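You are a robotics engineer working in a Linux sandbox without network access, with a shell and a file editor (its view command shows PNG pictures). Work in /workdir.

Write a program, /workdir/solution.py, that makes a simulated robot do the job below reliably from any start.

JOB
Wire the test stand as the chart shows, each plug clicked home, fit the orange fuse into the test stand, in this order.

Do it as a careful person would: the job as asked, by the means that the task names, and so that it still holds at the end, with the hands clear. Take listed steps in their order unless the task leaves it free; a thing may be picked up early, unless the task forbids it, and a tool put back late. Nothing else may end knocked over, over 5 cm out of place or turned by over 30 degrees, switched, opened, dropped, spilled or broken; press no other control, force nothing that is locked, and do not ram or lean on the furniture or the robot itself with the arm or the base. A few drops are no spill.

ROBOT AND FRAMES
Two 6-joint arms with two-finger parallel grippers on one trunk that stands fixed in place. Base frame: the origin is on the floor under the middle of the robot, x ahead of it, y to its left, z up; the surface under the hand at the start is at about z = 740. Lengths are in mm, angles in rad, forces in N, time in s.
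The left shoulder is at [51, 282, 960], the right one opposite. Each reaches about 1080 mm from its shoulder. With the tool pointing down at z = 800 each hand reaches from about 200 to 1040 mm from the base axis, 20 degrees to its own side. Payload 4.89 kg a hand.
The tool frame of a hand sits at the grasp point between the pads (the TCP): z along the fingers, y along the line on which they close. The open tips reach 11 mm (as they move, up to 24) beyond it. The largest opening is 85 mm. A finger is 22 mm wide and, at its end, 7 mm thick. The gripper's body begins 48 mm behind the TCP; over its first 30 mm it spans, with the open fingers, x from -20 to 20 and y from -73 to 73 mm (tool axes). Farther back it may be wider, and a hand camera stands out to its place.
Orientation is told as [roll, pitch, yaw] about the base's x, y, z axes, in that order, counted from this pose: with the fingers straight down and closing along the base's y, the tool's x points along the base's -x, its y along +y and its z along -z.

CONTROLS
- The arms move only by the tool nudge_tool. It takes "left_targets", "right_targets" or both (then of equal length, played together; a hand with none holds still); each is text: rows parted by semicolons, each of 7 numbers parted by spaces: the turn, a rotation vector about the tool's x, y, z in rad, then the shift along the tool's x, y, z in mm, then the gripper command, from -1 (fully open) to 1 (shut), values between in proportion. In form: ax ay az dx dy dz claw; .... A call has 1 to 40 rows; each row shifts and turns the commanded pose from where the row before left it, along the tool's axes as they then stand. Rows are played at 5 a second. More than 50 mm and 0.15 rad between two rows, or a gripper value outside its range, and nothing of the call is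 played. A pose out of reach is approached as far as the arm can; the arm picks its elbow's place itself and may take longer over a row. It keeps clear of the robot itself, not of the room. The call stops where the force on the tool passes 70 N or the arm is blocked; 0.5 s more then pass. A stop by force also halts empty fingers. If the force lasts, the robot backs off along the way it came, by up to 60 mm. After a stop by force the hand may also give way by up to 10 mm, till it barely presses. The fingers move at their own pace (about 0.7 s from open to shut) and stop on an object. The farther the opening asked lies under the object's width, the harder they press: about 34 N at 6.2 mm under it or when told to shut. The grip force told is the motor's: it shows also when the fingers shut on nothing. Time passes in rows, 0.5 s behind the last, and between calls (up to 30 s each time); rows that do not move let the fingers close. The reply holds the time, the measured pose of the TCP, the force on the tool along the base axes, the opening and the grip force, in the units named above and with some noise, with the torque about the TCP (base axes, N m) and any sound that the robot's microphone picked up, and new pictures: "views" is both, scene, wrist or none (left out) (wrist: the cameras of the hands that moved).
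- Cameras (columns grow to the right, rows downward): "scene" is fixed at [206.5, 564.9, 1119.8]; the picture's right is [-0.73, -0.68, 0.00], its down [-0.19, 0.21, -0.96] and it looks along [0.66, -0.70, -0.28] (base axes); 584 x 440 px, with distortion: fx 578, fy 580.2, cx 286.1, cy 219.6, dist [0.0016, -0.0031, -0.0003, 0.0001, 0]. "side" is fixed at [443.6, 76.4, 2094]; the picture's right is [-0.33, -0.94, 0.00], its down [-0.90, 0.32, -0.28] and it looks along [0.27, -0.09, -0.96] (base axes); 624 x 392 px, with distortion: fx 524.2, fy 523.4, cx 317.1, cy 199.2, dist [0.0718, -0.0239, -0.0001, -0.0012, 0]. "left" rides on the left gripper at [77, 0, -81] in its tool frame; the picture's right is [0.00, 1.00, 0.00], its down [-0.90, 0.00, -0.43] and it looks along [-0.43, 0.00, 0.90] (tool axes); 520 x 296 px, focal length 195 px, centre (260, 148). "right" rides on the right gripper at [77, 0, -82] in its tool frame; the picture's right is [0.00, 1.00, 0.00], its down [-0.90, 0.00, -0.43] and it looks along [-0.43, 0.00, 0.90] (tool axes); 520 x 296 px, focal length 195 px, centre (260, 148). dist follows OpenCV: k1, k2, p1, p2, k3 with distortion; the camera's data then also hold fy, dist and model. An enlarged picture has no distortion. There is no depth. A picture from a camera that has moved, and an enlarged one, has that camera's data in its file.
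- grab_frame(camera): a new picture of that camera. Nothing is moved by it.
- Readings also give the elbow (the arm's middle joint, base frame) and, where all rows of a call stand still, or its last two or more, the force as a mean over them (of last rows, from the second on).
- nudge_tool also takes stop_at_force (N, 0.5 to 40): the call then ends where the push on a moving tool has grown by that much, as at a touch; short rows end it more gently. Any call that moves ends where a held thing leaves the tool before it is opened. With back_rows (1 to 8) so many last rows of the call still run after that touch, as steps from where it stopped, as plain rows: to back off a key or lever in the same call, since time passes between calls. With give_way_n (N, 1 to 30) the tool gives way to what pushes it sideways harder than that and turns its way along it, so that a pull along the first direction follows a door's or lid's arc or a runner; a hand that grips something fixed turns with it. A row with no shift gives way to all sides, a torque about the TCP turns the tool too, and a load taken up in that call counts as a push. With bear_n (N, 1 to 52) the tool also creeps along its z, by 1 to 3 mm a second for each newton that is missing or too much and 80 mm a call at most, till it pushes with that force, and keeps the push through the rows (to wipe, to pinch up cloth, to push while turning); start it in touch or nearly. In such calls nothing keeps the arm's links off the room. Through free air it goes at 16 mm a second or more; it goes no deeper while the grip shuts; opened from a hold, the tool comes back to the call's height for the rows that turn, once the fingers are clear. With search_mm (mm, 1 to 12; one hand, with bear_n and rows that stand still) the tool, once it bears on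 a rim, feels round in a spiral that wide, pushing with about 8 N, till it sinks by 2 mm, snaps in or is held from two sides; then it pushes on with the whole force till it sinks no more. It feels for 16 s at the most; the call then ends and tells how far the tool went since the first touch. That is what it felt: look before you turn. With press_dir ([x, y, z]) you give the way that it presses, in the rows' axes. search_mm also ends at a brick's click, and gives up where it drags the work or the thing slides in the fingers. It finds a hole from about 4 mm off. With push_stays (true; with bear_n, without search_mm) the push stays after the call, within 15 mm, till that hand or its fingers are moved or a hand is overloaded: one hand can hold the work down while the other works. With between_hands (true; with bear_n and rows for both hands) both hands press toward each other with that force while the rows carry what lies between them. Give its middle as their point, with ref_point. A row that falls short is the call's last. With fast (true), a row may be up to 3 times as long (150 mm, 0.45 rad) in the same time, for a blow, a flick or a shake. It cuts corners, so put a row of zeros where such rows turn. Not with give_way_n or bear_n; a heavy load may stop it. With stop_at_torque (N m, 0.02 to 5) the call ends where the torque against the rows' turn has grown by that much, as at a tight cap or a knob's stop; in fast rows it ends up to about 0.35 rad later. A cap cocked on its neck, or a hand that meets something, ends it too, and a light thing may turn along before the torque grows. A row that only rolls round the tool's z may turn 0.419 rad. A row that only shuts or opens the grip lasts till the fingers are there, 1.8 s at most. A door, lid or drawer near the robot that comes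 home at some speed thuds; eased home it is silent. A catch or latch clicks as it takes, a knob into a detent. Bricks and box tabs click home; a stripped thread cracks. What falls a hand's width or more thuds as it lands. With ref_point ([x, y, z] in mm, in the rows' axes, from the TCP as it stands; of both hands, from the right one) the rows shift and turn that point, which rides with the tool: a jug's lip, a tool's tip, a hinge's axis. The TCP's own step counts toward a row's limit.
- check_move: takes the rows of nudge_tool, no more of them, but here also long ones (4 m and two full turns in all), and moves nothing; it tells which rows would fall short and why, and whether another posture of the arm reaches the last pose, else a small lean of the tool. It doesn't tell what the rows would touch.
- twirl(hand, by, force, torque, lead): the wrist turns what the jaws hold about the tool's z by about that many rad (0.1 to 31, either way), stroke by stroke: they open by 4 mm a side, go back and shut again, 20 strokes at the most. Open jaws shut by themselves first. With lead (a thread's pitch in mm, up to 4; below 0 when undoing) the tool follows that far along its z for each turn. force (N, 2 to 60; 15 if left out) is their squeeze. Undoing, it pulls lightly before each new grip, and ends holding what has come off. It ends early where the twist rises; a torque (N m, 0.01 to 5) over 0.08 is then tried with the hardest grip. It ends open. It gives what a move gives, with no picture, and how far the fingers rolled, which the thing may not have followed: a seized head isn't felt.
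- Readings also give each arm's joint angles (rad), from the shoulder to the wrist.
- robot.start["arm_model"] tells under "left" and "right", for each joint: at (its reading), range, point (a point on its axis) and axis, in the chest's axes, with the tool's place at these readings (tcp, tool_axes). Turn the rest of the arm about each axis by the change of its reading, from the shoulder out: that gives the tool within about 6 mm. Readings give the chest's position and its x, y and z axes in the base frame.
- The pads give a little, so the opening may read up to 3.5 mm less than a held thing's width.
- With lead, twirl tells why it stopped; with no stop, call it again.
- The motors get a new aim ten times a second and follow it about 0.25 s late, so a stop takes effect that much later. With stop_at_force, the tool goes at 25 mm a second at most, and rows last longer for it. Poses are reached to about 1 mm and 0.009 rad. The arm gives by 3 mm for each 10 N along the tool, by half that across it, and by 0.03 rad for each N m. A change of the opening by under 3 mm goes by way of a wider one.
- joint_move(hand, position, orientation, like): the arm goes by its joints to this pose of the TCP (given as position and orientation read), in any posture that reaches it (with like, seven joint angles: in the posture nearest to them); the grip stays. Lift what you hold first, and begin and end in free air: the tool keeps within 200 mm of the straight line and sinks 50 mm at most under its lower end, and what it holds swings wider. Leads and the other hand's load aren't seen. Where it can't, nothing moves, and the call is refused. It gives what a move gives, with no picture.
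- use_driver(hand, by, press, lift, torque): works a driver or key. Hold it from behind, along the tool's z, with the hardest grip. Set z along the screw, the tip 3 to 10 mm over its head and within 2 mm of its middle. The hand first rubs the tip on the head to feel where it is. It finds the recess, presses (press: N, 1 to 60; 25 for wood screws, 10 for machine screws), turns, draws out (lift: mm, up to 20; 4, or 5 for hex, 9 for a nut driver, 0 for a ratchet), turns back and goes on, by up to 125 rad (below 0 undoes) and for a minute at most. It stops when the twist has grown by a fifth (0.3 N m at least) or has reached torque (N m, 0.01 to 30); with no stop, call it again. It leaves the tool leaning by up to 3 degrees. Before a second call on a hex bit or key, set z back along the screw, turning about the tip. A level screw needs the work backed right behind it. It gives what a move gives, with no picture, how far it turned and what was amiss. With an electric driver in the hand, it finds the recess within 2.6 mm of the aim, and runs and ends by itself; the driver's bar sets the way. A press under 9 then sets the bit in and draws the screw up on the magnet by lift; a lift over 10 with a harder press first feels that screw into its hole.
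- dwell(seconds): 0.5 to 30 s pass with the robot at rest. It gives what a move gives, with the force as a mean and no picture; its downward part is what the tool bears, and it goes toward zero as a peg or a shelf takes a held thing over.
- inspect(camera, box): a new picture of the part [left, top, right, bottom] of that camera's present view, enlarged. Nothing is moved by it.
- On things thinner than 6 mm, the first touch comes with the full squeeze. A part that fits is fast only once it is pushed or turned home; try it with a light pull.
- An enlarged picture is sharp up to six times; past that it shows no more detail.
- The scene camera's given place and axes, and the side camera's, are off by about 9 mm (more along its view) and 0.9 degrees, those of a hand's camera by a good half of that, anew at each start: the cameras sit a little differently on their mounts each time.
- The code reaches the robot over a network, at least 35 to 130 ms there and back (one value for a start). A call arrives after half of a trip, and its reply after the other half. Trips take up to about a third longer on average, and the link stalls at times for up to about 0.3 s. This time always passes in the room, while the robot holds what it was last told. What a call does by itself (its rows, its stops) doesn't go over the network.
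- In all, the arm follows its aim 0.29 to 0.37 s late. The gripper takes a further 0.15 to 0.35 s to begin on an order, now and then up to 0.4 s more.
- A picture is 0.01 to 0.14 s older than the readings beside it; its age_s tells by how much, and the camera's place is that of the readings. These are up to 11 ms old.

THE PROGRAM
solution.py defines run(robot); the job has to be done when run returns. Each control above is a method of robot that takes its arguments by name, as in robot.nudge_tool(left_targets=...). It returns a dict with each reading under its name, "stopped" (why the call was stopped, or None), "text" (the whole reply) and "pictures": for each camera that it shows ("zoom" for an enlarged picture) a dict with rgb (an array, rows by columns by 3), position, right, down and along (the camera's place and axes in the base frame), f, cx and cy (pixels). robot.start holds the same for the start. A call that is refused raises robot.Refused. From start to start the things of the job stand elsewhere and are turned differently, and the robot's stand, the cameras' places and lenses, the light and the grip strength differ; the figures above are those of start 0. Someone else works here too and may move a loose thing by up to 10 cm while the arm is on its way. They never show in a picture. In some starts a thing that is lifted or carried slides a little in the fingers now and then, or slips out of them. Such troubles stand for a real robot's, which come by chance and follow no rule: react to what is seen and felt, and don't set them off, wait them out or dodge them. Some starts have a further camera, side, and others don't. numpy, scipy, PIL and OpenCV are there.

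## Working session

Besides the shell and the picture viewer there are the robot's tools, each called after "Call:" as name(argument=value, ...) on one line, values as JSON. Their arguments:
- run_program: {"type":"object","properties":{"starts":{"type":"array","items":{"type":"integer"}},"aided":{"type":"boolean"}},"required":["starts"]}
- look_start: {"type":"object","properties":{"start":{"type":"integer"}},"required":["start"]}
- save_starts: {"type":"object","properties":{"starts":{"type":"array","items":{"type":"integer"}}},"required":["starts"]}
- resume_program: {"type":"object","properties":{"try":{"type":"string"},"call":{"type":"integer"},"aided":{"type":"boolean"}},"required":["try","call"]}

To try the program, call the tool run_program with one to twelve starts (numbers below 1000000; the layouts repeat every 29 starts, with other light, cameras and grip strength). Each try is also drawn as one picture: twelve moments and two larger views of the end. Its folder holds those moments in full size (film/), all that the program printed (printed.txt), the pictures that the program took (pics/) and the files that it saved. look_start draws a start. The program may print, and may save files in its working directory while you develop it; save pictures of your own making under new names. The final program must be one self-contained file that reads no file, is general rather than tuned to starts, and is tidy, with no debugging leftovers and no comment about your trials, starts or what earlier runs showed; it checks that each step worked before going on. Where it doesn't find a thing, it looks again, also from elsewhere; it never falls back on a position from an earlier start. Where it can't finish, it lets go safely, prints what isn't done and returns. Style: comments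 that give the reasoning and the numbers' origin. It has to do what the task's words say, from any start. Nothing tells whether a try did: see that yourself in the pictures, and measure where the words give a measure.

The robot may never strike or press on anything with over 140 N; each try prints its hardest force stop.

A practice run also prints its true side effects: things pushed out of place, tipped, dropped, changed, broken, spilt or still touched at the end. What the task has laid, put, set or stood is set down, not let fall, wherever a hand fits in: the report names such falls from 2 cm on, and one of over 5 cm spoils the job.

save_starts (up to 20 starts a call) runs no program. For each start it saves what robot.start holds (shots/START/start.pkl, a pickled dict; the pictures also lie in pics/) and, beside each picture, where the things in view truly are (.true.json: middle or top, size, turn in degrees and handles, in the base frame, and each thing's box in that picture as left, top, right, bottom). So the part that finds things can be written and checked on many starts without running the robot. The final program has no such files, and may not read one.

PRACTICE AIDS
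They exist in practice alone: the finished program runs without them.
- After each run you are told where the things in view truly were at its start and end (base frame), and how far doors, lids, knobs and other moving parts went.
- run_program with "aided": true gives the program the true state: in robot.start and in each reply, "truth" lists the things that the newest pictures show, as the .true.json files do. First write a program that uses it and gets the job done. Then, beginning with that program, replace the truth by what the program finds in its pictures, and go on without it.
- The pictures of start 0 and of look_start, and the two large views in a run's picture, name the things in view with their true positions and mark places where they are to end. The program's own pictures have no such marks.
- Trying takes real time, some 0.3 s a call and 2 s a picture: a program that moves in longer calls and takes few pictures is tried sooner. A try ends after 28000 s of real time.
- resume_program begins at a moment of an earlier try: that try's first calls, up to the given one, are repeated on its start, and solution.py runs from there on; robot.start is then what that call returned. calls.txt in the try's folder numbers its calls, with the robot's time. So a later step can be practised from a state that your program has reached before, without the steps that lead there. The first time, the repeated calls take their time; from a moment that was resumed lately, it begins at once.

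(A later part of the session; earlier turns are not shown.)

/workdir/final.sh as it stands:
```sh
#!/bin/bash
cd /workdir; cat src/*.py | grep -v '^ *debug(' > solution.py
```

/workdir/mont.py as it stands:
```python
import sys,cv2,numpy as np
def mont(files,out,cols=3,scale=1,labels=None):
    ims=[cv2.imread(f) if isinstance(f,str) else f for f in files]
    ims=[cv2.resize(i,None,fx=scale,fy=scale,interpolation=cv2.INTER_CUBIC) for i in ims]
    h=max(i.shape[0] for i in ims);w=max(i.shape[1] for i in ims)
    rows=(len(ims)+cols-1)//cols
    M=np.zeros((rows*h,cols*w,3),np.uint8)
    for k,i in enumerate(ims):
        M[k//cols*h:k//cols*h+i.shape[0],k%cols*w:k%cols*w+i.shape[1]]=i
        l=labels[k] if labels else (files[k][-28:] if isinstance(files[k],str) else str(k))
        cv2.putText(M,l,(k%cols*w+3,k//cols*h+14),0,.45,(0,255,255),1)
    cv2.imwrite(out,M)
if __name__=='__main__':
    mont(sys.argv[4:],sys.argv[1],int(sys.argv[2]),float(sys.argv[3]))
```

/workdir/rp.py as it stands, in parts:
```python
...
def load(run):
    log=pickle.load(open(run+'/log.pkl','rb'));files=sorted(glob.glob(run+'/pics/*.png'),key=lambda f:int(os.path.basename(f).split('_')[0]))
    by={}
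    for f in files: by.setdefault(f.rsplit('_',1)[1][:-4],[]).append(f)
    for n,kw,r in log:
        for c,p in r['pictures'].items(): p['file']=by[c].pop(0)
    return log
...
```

```bash
cd /workdir && for s in 100 101 102; do echo == $s; grep -E "probe|pushed|searched|SETBACK|gap" runs/032_start$s/debug.txt | cut -c1-100 | head -48; done
```

```text
== 100
probe 0 0 [-5.52 -0.03 -0.04] [ 1.    0.41 -0.69] False
probe 0 1 [-5.82  0.13  0.77] [-1.4  -0.4   0.19] False
probe 0 -1 [-6.26  0.59 -0.57] [-0.5  -0.19 -0.7 ] False
probe 0 2 [-6.29 -0.29  0.84] [-0.6   0.09  0.5 ] False
probe 0 -2 [-7.14 -0.06 -1.55] [-1.3   0.99  0.62] False
probe 0 3 [-5.79 -0.61  2.03] [-0.6   0.03 -1.7 ] False
probe 0 -3 [-6.97  0.36 -2.2 ] [-1.6  -0.4  -0.01] False
probe 0 4 [-5.57  0.25  3.19] [-1.8  0.2  0. ] False
probe 0 -4 [-6.97  0.21 -4.1 ] [-0.9   0.7   0.11] False
probe 0 5 [-5.82 -0.44  4.66] [ 0.3   0.02 -1.2 ] False
probe 0 -5 [-0.43 -0.26 -5.93] [-1.1 -0.2  0.2] False
probe 0 0 [-6.77  0.7   0.  ] [-1.1  -0.4  -0.21] False
probe 1 0 [-6.64  0.46 -1.24] [-1.4   0.31 -0.59] False
probe -1 0 [-6.77 -1.13 -0.53] [-1.6   0.4  -0.19] False
probe 2 0 [-6.79  1.14 -0.8 ] [-0.8  -0.19 -0.4 ] False
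probe -2 0 [-6.58 -1.82 -0.21] [-1.3 -0.1 -0. ] False
probe 3 0 [-6.67  3.52  1.26] [-0.7  -0.59 -0.31] False
probe -3 0 [-6.82 -4.02 -0.42] [-1.8   0.9   0.22] False
probe 0 0 [-6.57  0.18 -0.1 ] [-0.4   0.12 -0.9 ] False
pushed [-6.54  1.3  -0.22] [-2.7  -0.19 -0.3 ] False
searched [-0.09 -0.69 -3.32] [-1.6  -0.3   0.19] False stopped in row 1 (left hand): it sank and bea
pushed [-0.13 -0.28 -3.85] [-11.3   -0.61   0.59] False
pushed [-0.26 -0.26 -3.68] [-23.3   -0.28   4.  ] False
SETBACK the orange fuse did not snap home
probe 0 0 [-7.5  -0.02  0.5 ] [-0.5  -1.01  0.28] False
probe 0 1 [-5.2   0.08  1.2 ] [-0.7  -0.19 -0.6 ] False
probe 0 -1 [-6.72 -0.23 -1.22] [-1.5  -0.5  -0.11] False
probe 0 2 [-6.12  1.3   1.51] [-1.8  0.1  0.2] False
probe 0 -2 [-6.61 -0.87 -1.98] [-0.5  -0.8  -0.22] False
probe 0 3 [-5.92  0.12  1.94] [ 0.8   0.22 -0.9 ] False
probe 0 -3 [-6.49  0.12 -4.15] [-1.2  -0.09 -0.3 ] False
probe 0 4 [-6.4   0.91  4.22] [-1.3   0.41 -0.39] False
probe 0 -4 [-6.66  1.04 -3.46] [-1.3   0.01 -0.7 ] False
probe 0 5 [-6.2  -0.94  5.58] [-0.6  -1.2   0.18] False
probe 0 -5 [-6.37 -0.88 -4.66] [-1.2   0.91 -0.38] False
probe 0 0 [-6.36 -1.46  0.29] [-1.1  -0.49 -0.31] False
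probe 1 0 [-6.46  3.    0.28] [-1.5  0.2  0.1] False
probe -1 0 [-6.41 -0.79 -0.27] [-0.8  -0.7   0.09] False
probe 2 0 [-7.06  0.85  0.73] [-0.   -0.48 -0.81] False
probe -2 0 [-5.8  -2.14  0.85] [-1.2   1.42 -0.87] False
probe 3 0 [-6.26  3.02 -0.32] [-1.  -0.   0.1] False
probe -3 0 [-5.22 -1.44  0.01] [-0.7   0.73 -1.49] False
probe 0 0 [-7.09 -0.73 -0.76] [-0.3  -0.29 -0.61] False
pushed [-3.66 -0.25 -0.49] [-10.8    0.54   3.01] False
pushed [ 0.26 -0.44 -0.13] [-22.2   -1.51   5.47] True
gap orange fuse [-0.89  0.14  0.  ] 1.0 [ 1.1 -0.6  0.2]
== 101
probe 0 0 [-8.06  0.92  0.3 ] [ 0.1   0.4  -0.02] False
probe 0 1 [-6.36 -1.    0.91] [-1.2   0.04  0.6 ] False
probe 0 -1 [-6.62 -2.15 -0.6 ] [-2.    0.51  0.17] False
probe 0 2 [-7.46  0.12  0.94] [-1.4   0.55 -0.93] False
probe 0 -2 [-6.76 -0.78 -1.81] [-0.6   0.5  -1.63] False
probe 0 3 [-8.38  0.48  4.77] [-1.1   0.58 -0.33] False
probe 0 -3 [-6.78 -1.09 -2.78] [-0.6  -0.13 -0.49] False
probe 0 4 [-8.1  -1.09  3.86] [-0.6  -0.27 -1.19] False
probe 0 -4 [-7.28 -0.08 -3.3 ] [ 0.1  -1.16 -1.03] False
probe 0 5 [-1.46 -0.42  5.78] [ 0.7  -0.53  1.13] False
probe 0 -5 [-6.34 -0.46 -5.12] [ 0.6   0.25 -0.82] False
probe 0 0 [-7.82 -0.19 -0.11] [-1.4   0.79 -0.15] False
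probe 1 0 [-8.18  1.64 -0.6 ] [-1.1  -0.19  0.21] False
probe -1 0 [-7.83 -0.18  0.11] [-0.9  -0.21 -0.19] False
probe 2 0 [-7.72  2.39  0.23] [-1.1  -0.4   0.02] False
probe -2 0 [-7.62 -1.24 -0.15] [-0.4  -0.31 -0.08] False
probe 3 0 [-7.92  3.57  0.46] [-0.8  -0.41 -0.18] False
probe -3 0 [-7.52 -4.05 -0.43] [-0.9   0.49 -0.23] False
probe 0 0 [-7.56  0.17  0.83] [-0.5  -0.31 -0.08] False
pushed [-7.21 -1.31  0.14] [-1.1   1.16 -0.67] False
searched [-0.14 -1.37  3.96] [-2.3  -0.68  0.34] False stopped in row 1 (left hand): it sank and bea
pushed [ 0.33 -1.72  3.95] [-11.2    0.73   2.26] False
pushed [ 6.04 -1.    2.86] [-12.9   -1.62   4.8 ] False
SETBACK the orange fuse did not snap home
probe 0 0 [-6.91 -0.76 -0.19] [-1.6  -0.31 -0.18] False
probe 0 1 [-8.02 -0.33  1.84] [-0.9  -0.39  0.12] False
probe 0 -1 [-7.32  0.16 -0.89] [-0.7   0.57 -0.53] False
probe 0 2 [-7.86  0.3   2.95] [-1.2   0.78 -0.35] False
probe 0 -2 [-6.92 -0.24 -1.66] [-1.   -0.12 -0.39] False
probe 0 3 [-7.81  0.13  2.87] [-0.8  -0.49  0.13] False
probe 0 -3 [-7.24  0.2  -3.18] [-2.4  -1.04  1.06] False
probe 0 4 [-7.88  0.42  4.14] [-1.6   0.76 -0.75] False
probe 0 -4 [-6.96 -0.21 -2.87] [-2.1  -0.96  2.36] False
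probe 0 5 [-1.24 -1.2   6.22] [-1.4   0.72  0.36] False
probe 0 -5 [-6.47 -0.08 -5.06] [-0.6  -1.3  -0.02] False
probe 0 0 [-7.51  0.4   0.25] [-1.    0.42  0.28] False
probe 1 0 [-7.78  2.03 -0.17] [-1.    0.25  0.79] False
probe -1 0 [-7.5  -1.17 -0.57] [-1.7   0.86 -0.65] False
probe 2 0 [-7.73  2.52 -0.59] [-1.4  -0.08 -1.3 ] False
probe -2 0 [-7.68 -1.95  0.56] [-1.8  -0.22 -0.29] False
probe 3 0 [-7.34  2.94 -0.8 ] [-2.    0.18 -0.31] False
probe -3 0 [-7.57 -3.11  0.18] [-1.3   0.21  0.09] False
probe 0 0 [-7.69 -0.1   0.59] [-0.4   1.12  0.23] False
pushed [-6.82 -0.51 -0.55] [-2.2  -0.13 -0.49] False
searched [-0.61  0.04  2.85] [-3.1   1.02  0.34] False stopped in row 1 (left hand): it sank and bea
pushed [-0.1   0.09  3.08] [-11.7    0.89  -1.96] False
pushed [2.73 0.47 2.35] [-19.8   -0.19   1.81] False
SETBACK the orange fuse did not snap home
== 102
probe 0 0 [-7.19  0.58 -0.03] [-0.3  -0.69  0.41] False
probe 0 1 [-4.98  0.53  0.11] [-0.8  0.1 -0.2] False
probe 0 -1 [-5.    0.07 -0.58] [-0.9  -0.81 -0.58] False
probe 0 2 [-6.7   0.86  2.01] [-1.7   0.11  0.5 ] False
probe 0 -2 [-4.93 -0.07 -1.74] [ 0.3  -0.22 -0.8 ] False
probe 0 3 [-6.48  0.04  2.91] [-1.3  -0.02 -0.8 ] False
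probe 0 -3 [-7.43  0.4  -2.15] [0.7  0.3  0.09] False
probe 0 4 [-6.62 -0.4   3.96] [-1.3  -0.81 -0.58] False
probe 0 -4 [-6.56 -0.64 -3.84] [-1.3   0.29 -0.31] False
probe 0 5 [-6.3  -0.34  5.07] [-1.2   0.09 -0.5 ] False
probe 0 -5 [-6.5   0.64 -5.79] [-1.8  -0.02 -0.9 ] False
probe 0 0 [-5.48  0.26 -1.53] [-1.1   0.68 -0.91] False
probe 1 0 [-6.56  1.01  0.13] [-1.   -0.61 -0.69] False
probe -1 0 [-6.14 -0.8  -0.09] [-1.5   0.47 -1.41] False
probe 2 0 [-5.84  1.8  -0.24] [-1.2   0.38 -1.01] False
probe -2 0 [-6.5  -2.27 -0.04] [-1.3   0.78 -1.12] False
probe 3 0 [-6.44  3.29  0.83] [-1.3  -0.9   0.02] False
probe -3 0 [-6.46 -2.26 -0.31] [-1.1  -0.02 -1.2 ] False
probe 0 0 [-6.46  0.08  0.74] [-1.    0.29 -0.61] False
pushed [-6.36  0.04  0.79] [-2.4   0.49 -0.61] False
searched [ 0.12 -0.1   2.03] [-9.1   2.2   0.16] False False
pushed [1.78 0.2  1.94] [-13.3    1.13   1.38] True
gap orange fuse [-0.15 -0.48  0.  ] 1.0 [ 0.6  0.4 -0.5]
```

```bash
cd /workdir && cat rp.py | head -60; cat t30.py; ls runs/032_start101/pics | tail -30; grep -n "far\|ready" runs/032_start101/debug.txt
```

```text
import pickle,glob,os,sys,cv2,numpy as np
from mont import mont
np.set_printoptions(precision=2,suppress=True,linewidth=170)
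def source(): return ''.join(open(f).read() for f in sorted(glob.glob('/workdir/src/*.py')))
class End(BaseException): pass
def load(run):
    log=pickle.load(open(run+'/log.pkl','rb'));files=sorted(glob.glob(run+'/pics/*.png'),key=lambda f:int(os.path.basename(f).split('_')[0]))
    by={}
    for f in files: by.setdefault(f.rsplit('_',1)[1][:-4],[]).append(f)
    for n,kw,r in log:
        for c,p in r['pictures'].items(): p['file']=by[c].pop(0)
    return log
def pic(p): return dict(p,rgb=cv2.imread(p['file'])[...,::-1].copy())
class Replay:
    class Refused(Exception):pass
    def __init__(s,run):
        s.log=load(run);s.i=0;s.start=s.fill(s.log[0][2]);s.truth=s.start.get('truth')
    def fill(s,r): return dict(r,pictures={c:pic(p) for c,p in r['pictures'].items()})
    def __getattr__(s,n):
        def f(**kw):
            s.i+=1
            if s.i>=len(s.log) or s.log[s.i][0]!=n: raise End(s.i)
            s.truth=s.log[s.i][2].get('truth',s.truth)
            return s.fill(s.log[s.i][2])
        return f
from rp import *
exec(source()); exec(open('dev_rec.py').read().split('def _tell')[0].split('import builtins')[0])
def debug(*a): pass
import re
src=open('dev_rec.py').read()
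exec(src[src.index('def _tell'):src.index('_run=run')]); exec(src[src.index('def snapshot'):src.index('SNAPS=[]')])
def at(run,call):
    S=pickle.load(open(run+'/snaps.pkl','rb'));i,name,a,d=[s for s in S if s[0]==call][0]
    R=Replay(run);R.i=i
    j=max(k for k in range(i+1) if 'left_position' in R.log[k][2] and R.log[k][0]!='inspect');R.start=R.log[j][2]
    return restore(R,d),R
if __name__=='__main__':
    job,R=at('runs/030_start112',291)
    fuse=Fuse();rough=job.find_fuse();places=job.free_places(fuse,FUSE_SPOT)
    frame,loose=job.examine(job.left,fuse,rough)
    resting=settled(fuse,frame,job.table);print(job.tell(resting),len(places),len(loose))
    hand=job.left
    for g in turning_grips(fuse):
        tool=resting@g.tool
        if tool[2,2]<-0.3 and g.opening==44:
            print(tool_angles(tool).round(),round(job.spare_reach(hand,tool)),round(job.spare_reach(hand,backed_off(tool))),round(job.clearance(fuse,tool,g.opening),1),round(hand.posture(tool)[1]),hand.spin_limit,
              [(round(job.spare_reach(hand,p@g.tool)),round(job.clearance(fuse,p@g.tool,41),1)) for p in (places+[place @ offset([0, 0, 0, 180, 0, 0]) for place in places])[::9]])
211_zoom.json
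211_zoom.png
300_zoom.json
300_zoom.png
319_zoom.json
319_zoom.png
321_zoom.json
321_zoom.png
323_zoom.json
323_zoom.png
325_zoom.json
325_zoom.png
327_zoom.json
327_zoom.png
330_zoom.json
330_zoom.png
332_zoom.json
332_zoom.png
334_zoom.json
334_zoom.png
336_zoom.json
336_zoom.png
338_zoom.json
338_zoom.png
345_zoom.json
345_zoom.png
430_zoom.json
430_zoom.png
438_zoom.json
438_zoom.png
10:far [0.1 0.6 1.7]
11:ready [-11.57  -0.46  -0.59]
12:ready [-11.32   0.27   0.42]
13:ready [-11.52   0.27  -1.18]
14:ready [-10.92  -1.04   0.4 ]
34:far [ 1.8 -0.7  1.3]
35:ready [-10.72  -0.21  -1.66]
36:ready [-10.32   0.23   0.72]
37:ready [-11.42  -0.53  -0.03]
38:ready [-11.48  -0.1   -0.7 ]
52:far [ 0.2 -0.2  1.9]
53:ready [-11.82   0.16  -0.62]
54:ready [-10.82   0.39  -0.54]
55:ready [-10.72  -0.48   0.01]
56:ready [-10.52   0.28  -0.62]
76:far [ 2.2 -0.5  1.1]
77:ready [-10.4   -0.46  -1.01]
78:ready [-10.86   0.03  -0.54]
79:ready [-10.76   0.79   0.41]
80:ready [-11.76   0.12   1.05]
94:far [-0.5 -0.1  1.7]
95:ready [-10.81   0.23   0.38]
96:ready [-11.11   0.56  -0.84]
97:ready [-11.03  -0.33   0.03]
117:far [-0.8  0.5  2.2]
118:ready [-8.69 -0.05  0.29]
```

```bash
cd /workdir && cat mont.py; cat > t32.py <<'E'
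from rp import *
import sys
ims=[]
for run in sorted(glob.glob('runs/032_start*'))+sorted(glob.glob('runs/030_start*'))[:4]:
    log=load(run)
    idx=[i for i,(n,kw,r) in enumerate(log) if n=='inspect' and kw['box']==[208,130,312,190]]
    i=idx[-1]
    ims.append(cv2.imread(log[i][2]['pictures']['zoom']['file']))
rows=[np.hstack(ims[i:i+2]) for i in range(0,len(ims),2)]
cv2.imwrite('v/m.png',np.vstack(rows))
E
python3 t32.py
```

```text
import sys,cv2,numpy as np
def mont(files,out,cols=3,scale=1,labels=None):
    ims=[cv2.imread(f) if isinstance(f,str) else f for f in files]
    ims=[cv2.resize(i,None,fx=scale,fy=scale,interpolation=cv2.INTER_CUBIC) for i in ims]
    h=max(i.shape[0] for i in ims);w=max(i.shape[1] for i in ims)
    rows=(len(ims)+cols-1)//cols
    M=np.zeros((rows*h,cols*w,3),np.uint8)
    for k,i in enumerate(ims):
        M[k//cols*h:k//cols*h+i.shape[0],k%cols*w:k%cols*w+i.shape[1]]=i
        l=labels[k] if labels else (files[k][-28:] if isinstance(files[k],str) else str(k))
        cv2.putText(M,l,(k%cols*w+3,k//cols*h+14),0,.45,(0,255,255),1)
    cv2.imwrite(out,M)
if __name__=='__main__':
    mont(sys.argv[4:],sys.argv[1],int(sys.argv[2]),float(sys.argv[3]))
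```

View /workdir/v/m.png

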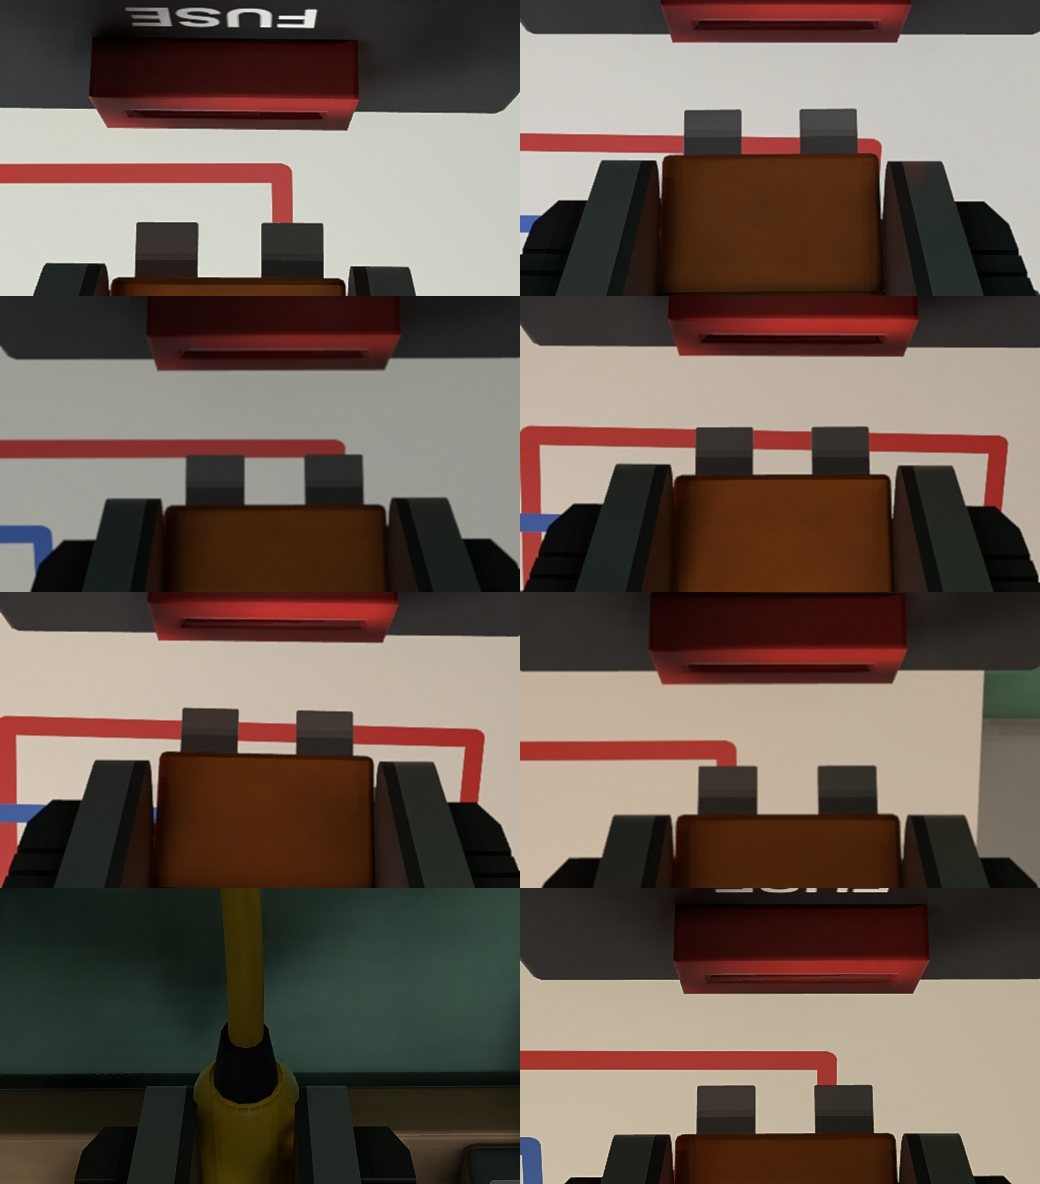

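```bash
cd /workdir && ./final.sh && python3 -m py_compile solution.py && awk 'length>100' solution.py | wc -l && grep -c debug solution.py; wc -l solution.py; python3 -m pyflakes solution.py 2>&1 | head; cp solution.py old/final_033.py; cp -r src old/src_033
```

```text
0
0
1569 solution.py
python3.13: No module named pyflakes
```

Call:
run_program(starts=[122,123,124,125,126,127,128,129,130,131,132,133])

```text
start 122: the program ran to its end; ended at 797 s after 348 calls; force stops 0; side effects: none; picture: runs/033_start122/film.png
truly, at the start (base frame, mm): red patch lead middle [817.0, -199.0, 743.0]; red patch plug middle [755.0, -110.0, 746.0], turned -155.0 degrees; red patch plug middle [791.0, -93.0, 746.0], turned 26.0 degrees; blue patch lead middle [762.0, 146.0, 743.0]; blue patch plug middle [763.0, 257.0, 746.0], turned -5.0 degrees; blue patch plug middle [802.0, 250.0, 746.0], turned 167.0 degrees; yellow patch lead middle [817.0, -403.0, 743.0]; yellow patch plug middle [757.0, -312.0, 746.0], turned 25.0 degrees; yellow patch plug middle [795.0, -297.0, 746.0], turned -160.0 degrees; test stand middle [921.0, -77.0, 790.0], turned -90.0 degrees
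truly, at the end (base frame, mm): red patch lead middle [761.0, 11.0, 765.0]; red patch plug middle [846.0, -70.0, 782.0], turned 89.0 degrees; red patch plug middle [847.0, 83.0, 782.0], turned 44.0 degrees; blue patch lead middle [743.0, -64.0, 766.0]; blue patch plug middle [849.0, -113.0, 782.0], turned -103.0 degrees; blue patch plug middle [849.0, -15.0, 782.0], turned 91.0 degrees; yellow patch lead middle [742.0, -182.0, 762.0]; yellow patch plug middle [846.0, -155.0, 782.0], turned -81.0 degrees; yellow patch plug middle [846.0, -214.0, 782.0], turned 89.0 degrees; test stand middle [921.0, -77.0, 790.0], turned -90.0 degrees
Setback: the orange fuse slipped out of the fingers.

start 123: the program ran to its end; ended at 629 s after 284 calls; force stops 0; side effects: none; picture: runs/033_start123/film.png
truly, at the start (base frame, mm): red patch lead middle [688.0, -206.0, 743.0]; red patch plug middle [736.0, -108.0, 746.0], turned 139.0 degrees; red patch plug middle [768.0, -132.0, 746.0], turned -32.0 degrees; blue patch lead middle [732.0, 17.0, 743.0]; blue patch plug middle [755.0, 125.0, 746.0], turned -17.0 degrees; blue patch plug middle [792.0, 110.0, 746.0], turned 156.0 degrees; yellow patch lead middle [800.0, -461.0, 743.0]; yellow patch plug middle [732.0, -376.0, 746.0], turned -174.0 degrees; yellow patch plug middle [767.0, -357.0, 746.0], turned -160.0 degrees; test stand middle [898.0, -146.0, 790.0], turned -88.0 degrees; orange fuse middle [915.0, 131.0, 753.0], turned -114.0 degrees
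truly, at the end (base frame, mm): red patch lead middle [720.0, -68.0, 762.0]; red patch plug middle [818.0, 11.0, 782.0], turned 10.0 degrees; red patch plug middle [824.0, -142.0, 782.0], turned 86.0 degrees; blue patch lead middle [720.0, -140.0, 767.0]; blue patch plug middle [827.0, -184.0, 782.0], turned -90.0 degrees; blue patch plug middle [824.0, -86.0, 782.0], turned 92.0 degrees; yellow patch lead middle [723.0, -257.0, 762.0]; yellow patch plug middle [827.0, -226.0, 782.0], turned -85.0 degrees; yellow patch plug middle [829.0, -286.0, 782.0], turned 91.0 degrees; test stand middle [898.0, -146.0, 790.0], turned -88.0 degrees

start 124: the program ran to its end; ended at 782 s after 359 calls; force stops 0; side effects: none; picture: runs/033_start124/film.png
truly, at the start (base frame, mm): red patch lead middle [828.0, -196.0, 743.0]; red patch plug middle [801.0, -90.0, 746.0], turned 179.0 degrees; red patch plug middle [841.0, -88.0, 746.0], turned 8.0 degrees; blue patch lead middle [811.0, 92.0, 743.0]; blue patch plug middle [792.0, 201.0, 746.0], turned 0.0 degrees; blue patch plug middle [832.0, 201.0, 746.0], turned 179.0 degrees; yellow patch lead middle [788.0, -454.0, 743.0]; yellow patch plug middle [785.0, -346.0, 746.0], turned 149.0 degrees; yellow patch plug middle [824.0, -352.0, 746.0], turned 163.0 degrees; test stand middle [942.0, -141.0, 790.0], turned -92.0 degrees; orange fuse middle [817.0, 170.0, 749.0], turned 28.0 degrees
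truly, at the end (base frame, mm): red patch lead middle [770.0, -52.0, 762.0]; red patch plug middle [873.0, 21.0, 782.0], turned -57.0 degrees; red patch plug middle [868.0, -133.0, 782.0], turned 87.0 degrees; blue patch lead middle [764.0, -123.0, 767.0]; blue patch plug middle [869.0, -175.0, 782.0], turned -112.0 degrees; blue patch plug middle [872.0, -77.0, 782.0], turned 89.0 degrees; yellow patch lead middle [760.0, -241.0, 762.0]; yellow patch plug middle [865.0, -217.0, 782.0], turned -67.0 degrees; yellow patch plug middle [864.0, -277.0, 782.0], turned 87.0 degrees; test stand middle [942.0, -141.0, 790.0], turned -92.0 degrees
Setback: the fingers did not close on the orange fuse alone.
Setback: the orange fuse did not snap home.

start 125: the program ran to its end; ended at 1698 s after 702 calls; force stops 0; side effects: none; picture: runs/033_start125/film.png
truly, at the start (base frame, mm): red patch lead middle [779.0, -125.0, 743.0]; red patch plug middle [717.0, -36.0, 746.0], turned 25.0 degrees; red patch plug middle [754.0, -20.0, 746.0], turned -156.0 degrees; blue patch lead middle [819.0, 186.0, 744.0]; blue patch plug middle [746.0, 270.0, 746.0], turned 32.0 degrees; blue patch plug middle [780.0, 290.0, 747.0], turned -132.0 degrees; yellow patch lead middle [757.0, -417.0, 743.0]; yellow patch plug middle [748.0, -308.0, 746.0], turned 151.0 degrees; yellow patch plug middle [788.0, -313.0, 746.0], turned 166.0 degrees; test stand middle [907.0, -93.0, 790.0], turned -92.0 degrees; orange fuse middle [709.0, 289.0, 745.0], turned 80.0 degrees; fuse board middle [877.0, 224.0, 750.0], turned -86.0 degrees
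truly, at the end (base frame, mm): red patch lead middle [781.0, -37.0, 764.0]; red patch plug middle [833.0, -81.0, 782.0], turned -93.0 degrees; red patch plug middle [839.0, 72.0, 782.0], turned -74.0 degrees; blue patch lead middle [740.0, -51.0, 765.0]; blue patch plug middle [833.0, -123.0, 782.0], turned -93.0 degrees; blue patch plug middle [837.0, -25.0, 782.0], turned 88.0 degrees; yellow patch lead middle [724.0, -188.0, 762.0]; yellow patch plug middle [829.0, -165.0, 782.0], turned -67.0 degrees; yellow patch plug middle [826.0, -225.0, 782.0], turned 81.0 degrees; test stand middle [907.0, -90.0, 790.0], turned -92.0 degrees
Setback: the blue lead caught on something.
Setback: no loose blue plug was found.
Setback: no loose blue plug was found.
Setback: no loose blue plug was found.
Setback: no loose blue plug was found.
Setback: no loose blue plug was found.
Setback: the orange fuse did not snap home.
Setback: the orange fuse slipped out of the fingers.

start 126: the program ran to its end; ended at 729 s after 314 calls; force stops 0; side effects: none; picture: runs/033_start126/film.png
truly, at the start (base frame, mm): red patch lead middle [781.0, -51.0, 743.0]; red patch plug middle [734.0, 46.0, 746.0], turned -169.0 degrees; red patch plug middle [772.0, 57.0, 746.0], turned 20.0 degrees; blue patch lead middle [784.0, 237.0, 743.0]; blue patch plug middle [734.0, 336.0, 746.0], turned 17.0 degrees; blue patch plug middle [773.0, 347.0, 746.0], turned -165.0 degrees; yellow patch lead middle [793.0, -340.0, 743.0]; yellow patch plug middle [747.0, -241.0, 746.0], turned 178.0 degrees; yellow patch plug middle [786.0, -232.0, 746.0], turned -175.0 degrees; test stand middle [907.0, -77.0, 790.0], turned -86.0 degrees; orange fuse middle [765.0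, 177.0, 747.0], turned -116.0 degrees; fuse board middle [866.0, 293.0, 748.0], turned -90.0 degrees
truly, at the end (base frame, mm): red patch lead middle [728.0, 4.0, 766.0]; red patch plug middle [833.0, -76.0, 782.0], turned 93.0 degrees; red patch plug middle [821.0, 77.0, 782.0], turned -87.0 degrees; blue patch lead middle [727.0, -78.0, 776.0]; blue patch plug middle [838.0, -118.0, 782.0], turned 97.0 degrees; blue patch plug middle [831.0, -20.0, 782.0], turned 94.0 degrees; yellow patch lead middle [737.0, -193.0, 762.0]; yellow patch plug middle [839.0, -160.0, 782.0], turned -39.0 degrees; yellow patch plug middle [843.0, -220.0, 782.0], turned 87.0 degrees; test stand middle [907.0, -77.0, 790.0], turned -86.0 degrees

start 127: the program ran to its end; ended at 659 s after 302 calls; force stops 0; side effects: none; picture: runs/033_start127/film.png
truly, at the start (base frame, mm): red patch lead middle [755.0, -61.0, 743.0]; red patch plug middle [713.0, 39.0, 746.0], turned 26.0 degrees; red patch plug middle [753.0, 47.0, 746.0], turned 180.0 degrees; blue patch lead middle [802.0, 75.0, 743.0]; blue patch plug middle [721.0, 150.0, 746.0], turned -148.0 degrees; blue patch plug middle [753.0, 175.0, 746.0], turned -143.0 degrees; yellow patch lead middle [817.0, -397.0, 743.0]; yellow patch plug middle [762.0, -303.0, 746.0], turned 178.0 degrees; yellow patch plug middle [800.0, -290.0, 746.0], turned -168.0 degrees; test stand middle [916.0, -86.0, 790.0], turned -92.0 degrees; orange fuse middle [763.0, 388.0, 745.0], turned -113.0 degrees
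truly, at the end (base frame, mm): red patch lead middle [746.0, -9.0, 768.0]; red patch plug middle [847.0, 76.0, 782.0], turned -91.0 degrees; red patch plug middle [842.0, -78.0, 782.0], turned -76.0 degrees; blue patch lead middle [737.0, -65.0, 777.0]; blue patch plug middle [843.0, -120.0, 782.0], turned 95.0 degrees; blue patch plug middle [846.0, -22.0, 782.0], turned 89.0 degrees; yellow patch lead middle [734.0, -186.0, 763.0]; yellow patch plug middle [839.0, -162.0, 782.0], turned 84.0 degrees; yellow patch plug middle [837.0, -222.0, 782.0], turned 91.0 degrees; test stand middle [916.0, -86.0, 790.0], turned -92.0 degrees

start 128: the program ran to its end; ended at 720 s after 310 calls; force stops 0; side effects: none; picture: runs/033_start128/film.png
truly, at the start (base frame, mm): red patch lead middle [808.0, -123.0, 743.0]; red patch plug middle [721.0, -27.0, 746.0], turned -151.0 degrees; red patch plug middle [868.0, -15.0, 746.0], turned -10.0 degrees; blue patch lead middle [813.0, 72.0, 744.0]; blue patch plug middle [777.0, 178.0, 746.0], turned -173.0 degrees; blue patch plug middle [817.0, 184.0, 746.0], turned -173.0 degrees; yellow patch lead middle [790.0, -370.0, 743.0]; yellow patch plug middle [808.0, -263.0, 746.0], turned 138.0 degrees; yellow patch plug middle [845.0, -277.0, 746.0], turned 152.0 degrees; test stand middle [948.0, -105.0, 790.0], turned -87.0 degrees; orange fuse middle [893.0, 194.0, 745.0], turned -177.0 degrees
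truly, at the end (base frame, mm): red patch lead middle [770.0, -32.0, 761.0]; red patch plug middle [867.0, 52.0, 782.0], turned -85.0 degrees; red patch plug middle [873.0, -102.0, 782.0], turned 67.0 degrees; blue patch lead middle [769.0, -99.0, 768.0]; blue patch plug middle [878.0, -144.0, 782.0], turned 94.0 degrees; blue patch plug middle [873.0, -46.0, 782.0], turned 93.0 degrees; yellow patch lead middle [774.0, -218.0, 762.0]; yellow patch plug middle [877.0, -186.0, 782.0], turned 53.0 degrees; yellow patch plug middle [880.0, -246.0, 782.0], turned 93.0 degrees; test stand middle [948.0, -105.0, 790.0], turned -87.0 degrees

start 129: the program ran to its end; ended at 788 s after 341 calls; force stops 0; side effects: none; picture: runs/033_start129/film.png
truly, at the start (base frame, mm): red patch lead middle [729.0, -229.0, 743.0]; red patch plug middle [740.0, -121.0, 746.0], turned 158.0 degrees; red patch plug middle [778.0, -132.0, 746.0], turned -11.0 degrees; blue patch lead middle [758.0, 141.0, 743.0]; blue patch plug middle [728.0, 247.0, 746.0], turned 11.0 degrees; blue patch plug middle [768.0, 251.0, 746.0], turned -177.0 degrees; yellow patch lead middle [704.0, -386.0, 743.0]; yellow patch plug middle [715.0, -278.0, 746.0], turned 146.0 degrees; yellow patch plug middle [754.0, -289.0, 746.0], turned 157.0 degrees; test stand middle [885.0, -106.0, 790.0], turned -89.0 degrees; orange fuse middle [676.0, 241.0, 745.0], turned 135.0 degrees; fuse board middle [899.0, 264.0, 748.0], turned -62.0 degrees
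truly, at the end (base frame, mm): red patch lead middle [709.0, -28.0, 762.0]; red patch plug middle [808.0, 53.0, 782.0], turned -76.0 degrees; red patch plug middle [811.0, -101.0, 782.0], turned 87.0 degrees; blue patch lead middle [707.0, -97.0, 768.0]; blue patch plug middle [814.0, -143.0, 782.0], turned 93.0 degrees; blue patch plug middle [812.0, -45.0, 782.0], turned 92.0 degrees; yellow patch lead middle [710.0, -213.0, 761.0]; yellow patch plug middle [813.0, -185.0, 782.0], turned 81.0 degrees; yellow patch plug middle [814.0, -245.0, 782.0], turned 88.0 degrees; test stand middle [885.0, -106.0, 790.0], turned -89.0 degrees

start 130: the program ran to its end; ended at 649 s after 299 calls; force stops 0; side effects: none; picture: runs/033_start130/film.png
truly, at the start (base frame, mm): red patch lead middle [717.0, -145.0, 743.0]; red patch plug middle [727.0, -36.0, 746.0], turned 160.0 degrees; red patch plug middle [766.0, -47.0, 746.0], turned -11.0 degrees; blue patch lead middle [779.0, 210.0, 743.0]; blue patch plug middle [774.0, 321.0, 746.0], turned -2.0 degrees; blue patch plug middle [813.0, 316.0, 746.0], turned 170.0 degrees; yellow patch lead middle [757.0, -364.0, 743.0]; yellow patch plug middle [729.0, -259.0, 746.0], turned 166.0 degrees; yellow patch plug middle [769.0, -256.0, 746.0], turned 176.0 degrees; test stand middle [908.0, -96.0, 790.0], turned -93.0 degrees; orange fuse middle [632.0, 290.0, 745.0], turned -73.0 degrees
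truly, at the end (base frame, mm): red patch lead middle [738.0, -1.0, 762.0]; red patch plug middle [843.0, 68.0, 782.0], turned -75.0 degrees; red patch plug middle [834.0, -86.0, 782.0], turned 74.0 degrees; blue patch lead middle [731.0, -74.0, 767.0]; blue patch plug middle [833.0, -128.0, 782.0], turned -96.0 degrees; blue patch plug middle [839.0, -30.0, 782.0], turned 87.0 degrees; yellow patch lead middle [723.0, -190.0, 762.0]; yellow patch plug middle [829.0, -170.0, 782.0], turned -93.0 degrees; yellow patch plug middle [825.0, -229.0, 782.0], turned 83.0 degrees; test stand middle [908.0, -96.0, 790.0], turned -93.0 degrees

start 131: the program ran to its end; ended at 644 s after 292 calls; force stops 0; side effects: none; picture: runs/033_start131/film.png
truly, at the start (base frame, mm): red patch lead middle [800.0, -145.0, 743.0]; red patch plug middle [766.0, -41.0, 746.0], turned -177.0 degrees; red patch plug middle [806.0, -36.0, 746.0], turned 12.0 degrees; blue patch lead middle [730.0, 218.0, 743.0]; blue patch plug middle [723.0, 329.0, 746.0], turned -1.0 degrees; blue patch plug middle [763.0, 324.0, 746.0], turned 171.0 degrees; yellow patch lead middle [840.0, -373.0, 743.0]; yellow patch plug middle [765.0, -294.0, 746.0], turned -170.0 degrees; yellow patch plug middle [799.0, -272.0, 746.0], turned -155.0 degrees; test stand middle [913.0, -59.0, 790.0], turned -91.0 degrees
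truly, at the end (base frame, mm): red patch lead middle [740.0, 29.0, 762.0]; red patch plug middle [842.0, 102.0, 782.0], turned -70.0 degrees; red patch plug middle [838.0, -51.0, 782.0], turned 85.0 degrees; blue patch lead middle [735.0, -42.0, 768.0]; blue patch plug middle [840.0, -94.0, 782.0], turned 90.0 degrees; blue patch plug middle [842.0, 4.0, 782.0], turned 89.0 degrees; yellow patch lead middle [732.0, -160.0, 762.0]; yellow patch plug middle [837.0, -136.0, 782.0], turned -80.0 degrees; yellow patch plug middle [836.0, -195.0, 782.0], turned 86.0 degrees; test stand middle [913.0, -59.0, 790.0], turned -91.0 degrees

start 132: the program ran to its end; ended at 703 s after 317 calls; force stops 0; side effects: none; picture: runs/033_start132/film.png
truly, at the start (base frame, mm): red patch lead middle [737.0, -130.0, 743.0]; red patch plug middle [723.0, -22.0, 746.0], turned 172.0 degrees; red patch plug middle [763.0, -24.0, 746.0], turned 1.0 degrees; blue patch lead middle [831.0, 178.0, 743.0]; blue patch plug middle [745.0, 248.0, 746.0], turned -141.0 degrees; blue patch plug middle [776.0, 273.0, 746.0], turned -146.0 degrees; yellow patch lead middle [765.0, -441.0, 743.0]; yellow patch plug middle [739.0, -335.0, 746.0], turned 161.0 degrees; yellow patch plug middle [779.0, -333.0, 746.0], turned 175.0 degrees; test stand middle [889.0, -97.0, 790.0], turned -92.0 degrees; orange fuse middle [717.0, 309.0, 745.0], turned 84.0 degrees
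truly, at the end (base frame, mm): red patch lead middle [717.0, -8.0, 762.0]; red patch plug middle [819.0, 67.0, 782.0], turned -26.0 degrees; red patch plug middle [815.0, -87.0, 782.0], turned 86.0 degrees; blue patch lead middle [712.0, -72.0, 765.0]; blue patch plug middle [816.0, -129.0, 782.0], turned -94.0 degrees; blue patch plug middle [819.0, -31.0, 782.0], turned 89.0 degrees; yellow patch lead middle [708.0, -195.0, 762.0]; yellow patch plug middle [813.0, -171.0, 782.0], turned 62.0 degrees; yellow patch plug middle [811.0, -231.0, 782.0], turned 87.0 degrees; test stand middle [889.0, -95.0, 790.0], turned -92.0 degrees

start 133: the program ran to its end; ended at 872 s after 389 calls; force stops 0; side effects: none; picture: runs/033_start133/film.png
truly, at the start (base frame, mm): red patch lead middle [755.0, -213.0, 744.0]; red patch plug middle [715.0, -111.0, 746.0], turned -170.0 degrees; red patch plug middle [754.0, -103.0, 746.0], turned -169.0 degrees; blue patch lead middle [743.0, 133.0, 743.0]; blue patch plug middle [727.0, 243.0, 746.0], turned 4.0 degrees; blue patch plug middle [767.0, 241.0, 746.0], turned 176.0 degrees; yellow patch lead middle [734.0, -393.0, 743.0]; yellow patch plug middle [733.0, -284.0, 746.0], turned -14.0 degrees; yellow patch plug middle [803.0, -300.0, 746.0], turned 154.0 degrees; test stand middle [890.0, -121.0, 790.0], turned -89.0 degrees; orange fuse middle [723.0, 299.0, 745.0], turned 128.0 degrees; fuse board middle [893.0, 203.0, 748.0], turned -61.0 degrees
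truly, at the end (base frame, mm): red patch lead middle [714.0, -40.0, 764.0]; red patch plug middle [814.0, 38.0, 782.0], turned 43.0 degrees; red patch plug middle [815.0, -116.0, 782.0], turned 88.0 degrees; blue patch lead middle [711.0, -111.0, 768.0]; blue patch plug middle [818.0, -158.0, 782.0], turned -130.0 degrees; blue patch plug middle [817.0, -60.0, 782.0], turned 91.0 degrees; yellow patch lead middle [712.0, -229.0, 763.0]; yellow patch plug middle [816.0, -200.0, 782.0], turned 92.0 degrees; yellow patch plug middle [817.0, -260.0, 782.0], turned 88.0 degrees; test stand middle [890.0, -121.0, 790.0], turned -89.0 degrees
Setback: the orange fuse slipped out of the fingers.
Setback: the orange fuse did not snap home.
Setback: the orange fuse slipped out of the fingers.
```

```bash
cd /workdir && cat ends2.py && python3 ends2.py 033
```

```text
import glob,sys,os,cv2
from mont import mont
ims=[];lab=[]
for run in sorted(glob.glob(f'runs/{sys.argv[1]}_start*')):
    z=sorted(glob.glob(run+'/pics/*zoom.png'),key=lambda f:int(os.path.basename(f).split('_')[0]))[-1]
    f=sorted(glob.glob(run+'/film/*.png'))[-1]
    ims+= [cv2.resize(cv2.imread(f),(394,296)),cv2.rotate(cv2.resize(cv2.imread(z),(520,296))[:,63:457],cv2.ROTATE_180)];lab+=[run[5:],'']
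mont(ims,'v/m.png',4,1,lab)
```

View /workdir/v/m.png

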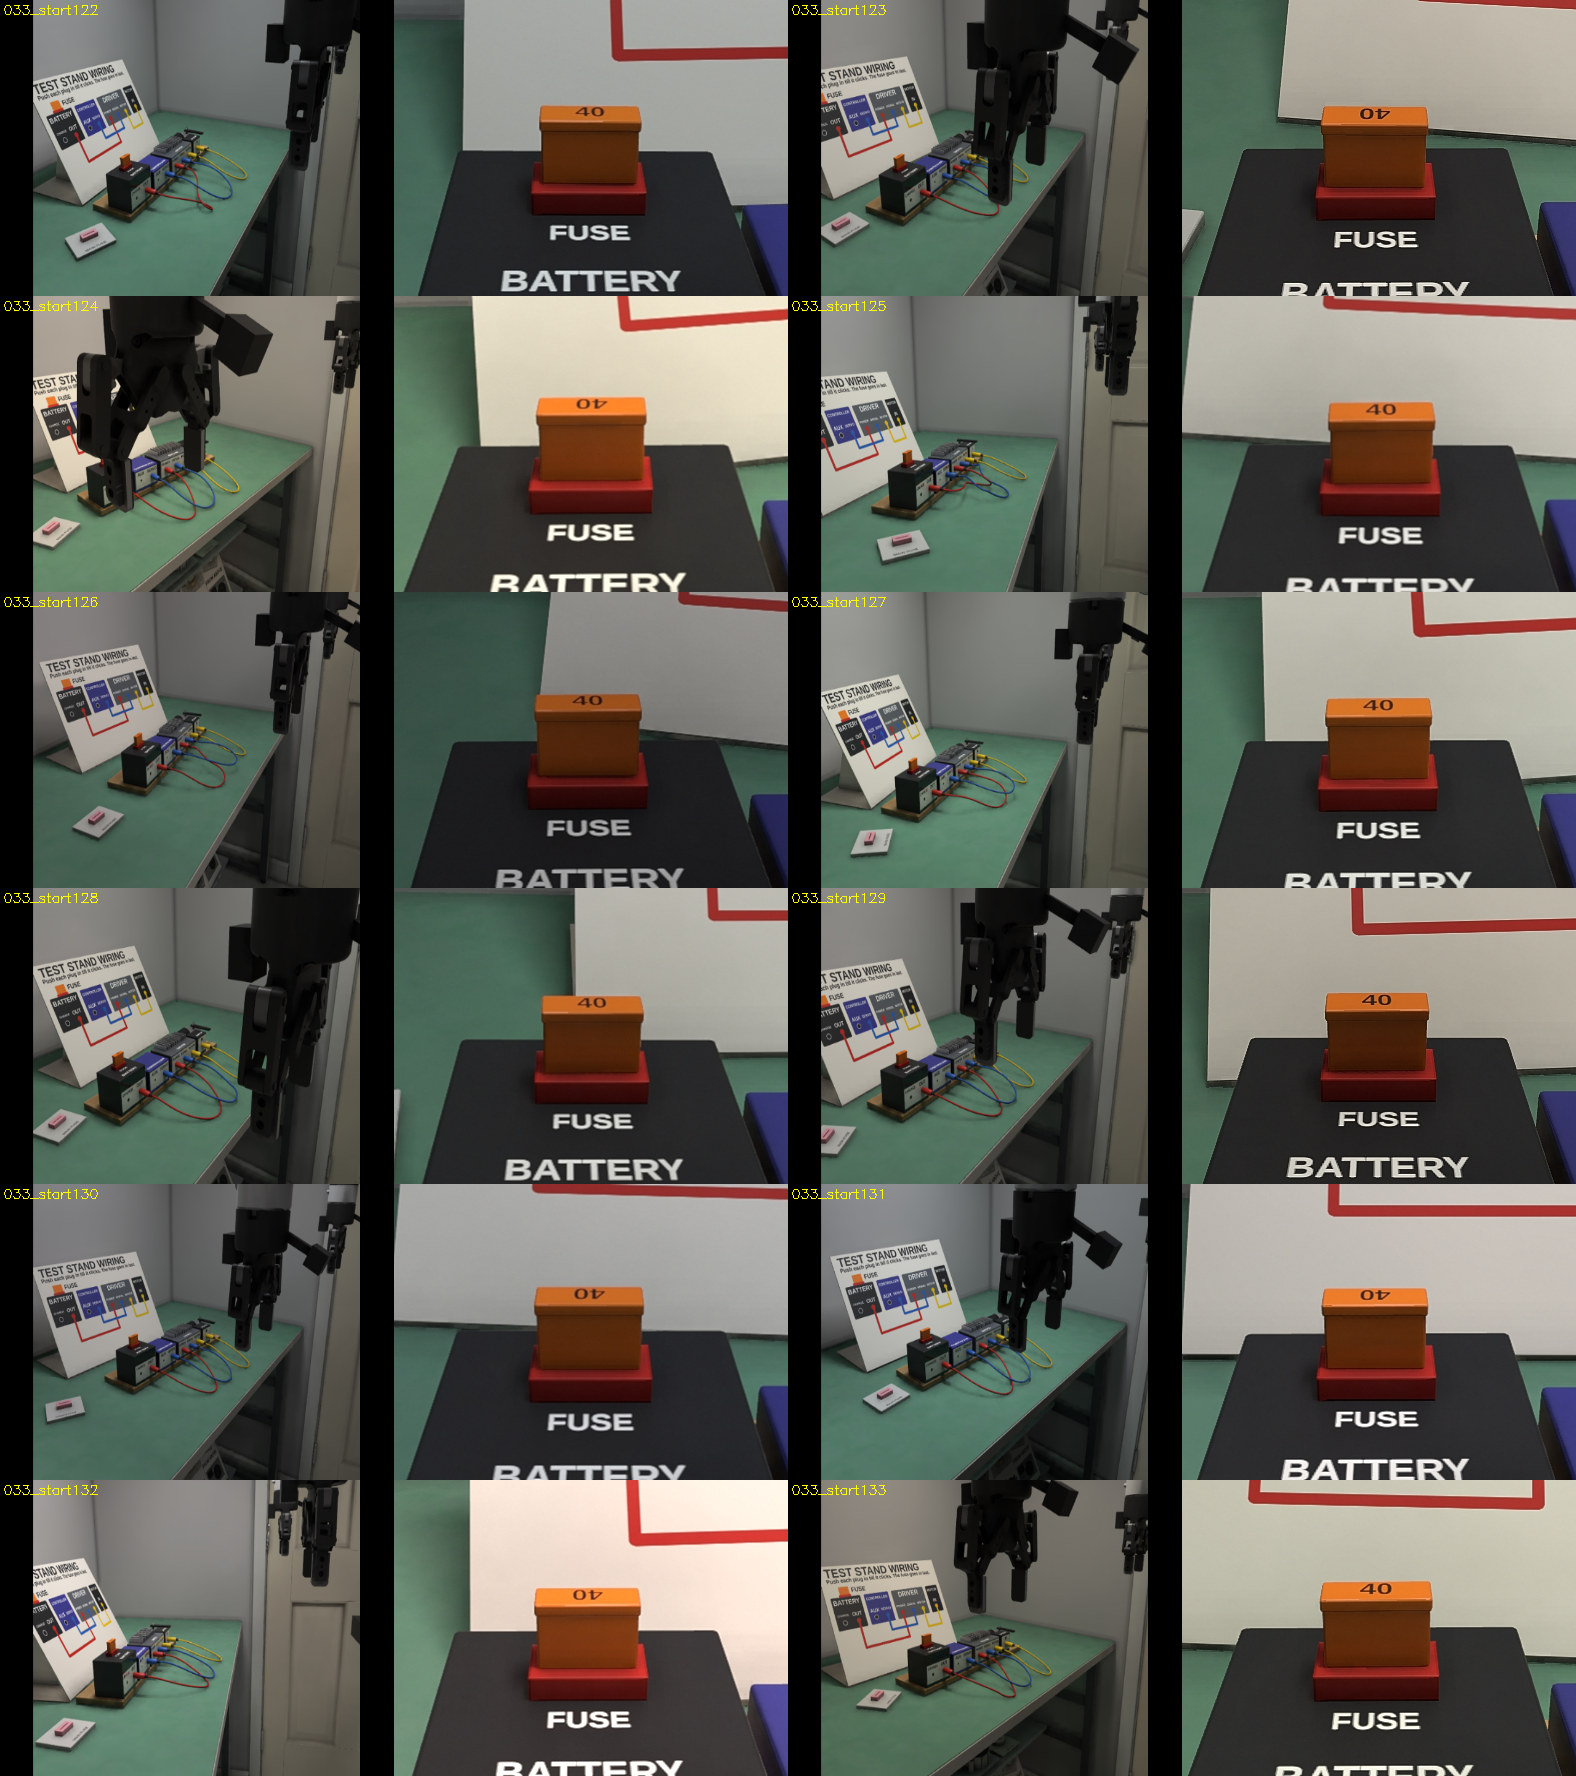

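```bash
cd /workdir && cat zz.py; cut -c1-150 runs/033_start125/calls.txt | awk 'NR>100 && NR<200' | grep -v inspect | head -5; grep -n -i "stopped" runs/033_start125/calls.txt | cut -c1-160 | head -50
```

```text
import glob,sys,os,cv2,json
from mont import mont
run=sys.argv[1];a,b=int(sys.argv[2]),int(sys.argv[3])
lo,hi=(float(sys.argv[4]),float(sys.argv[5])) if len(sys.argv)>4 else (0,9)
fs=sorted(glob.glob(run+'/pics/*zoom.png'),key=lambda f:int(os.path.basename(f).split('_')[0]))
ims=[];lab=[]
for k,f in enumerate(fs):
    j=json.load(open(f[:-3]+'json'))
    z=j.get('f',j.get('fx',0))/195
    if a<=k<b and lo<=z<=hi: ims.append(cv2.imread(f));lab.append(f'{k} z{z:.1f}')
print(len(fs),len(ims));mont(ims,'v/m.png',5,0.62,lab)
101 216.2 s nudge_tool
102 219.9 s nudge_tool
103 220.8 s nudge_tool
104 222.1 s nudge_tool
105 223.5 s nudge_tool
```

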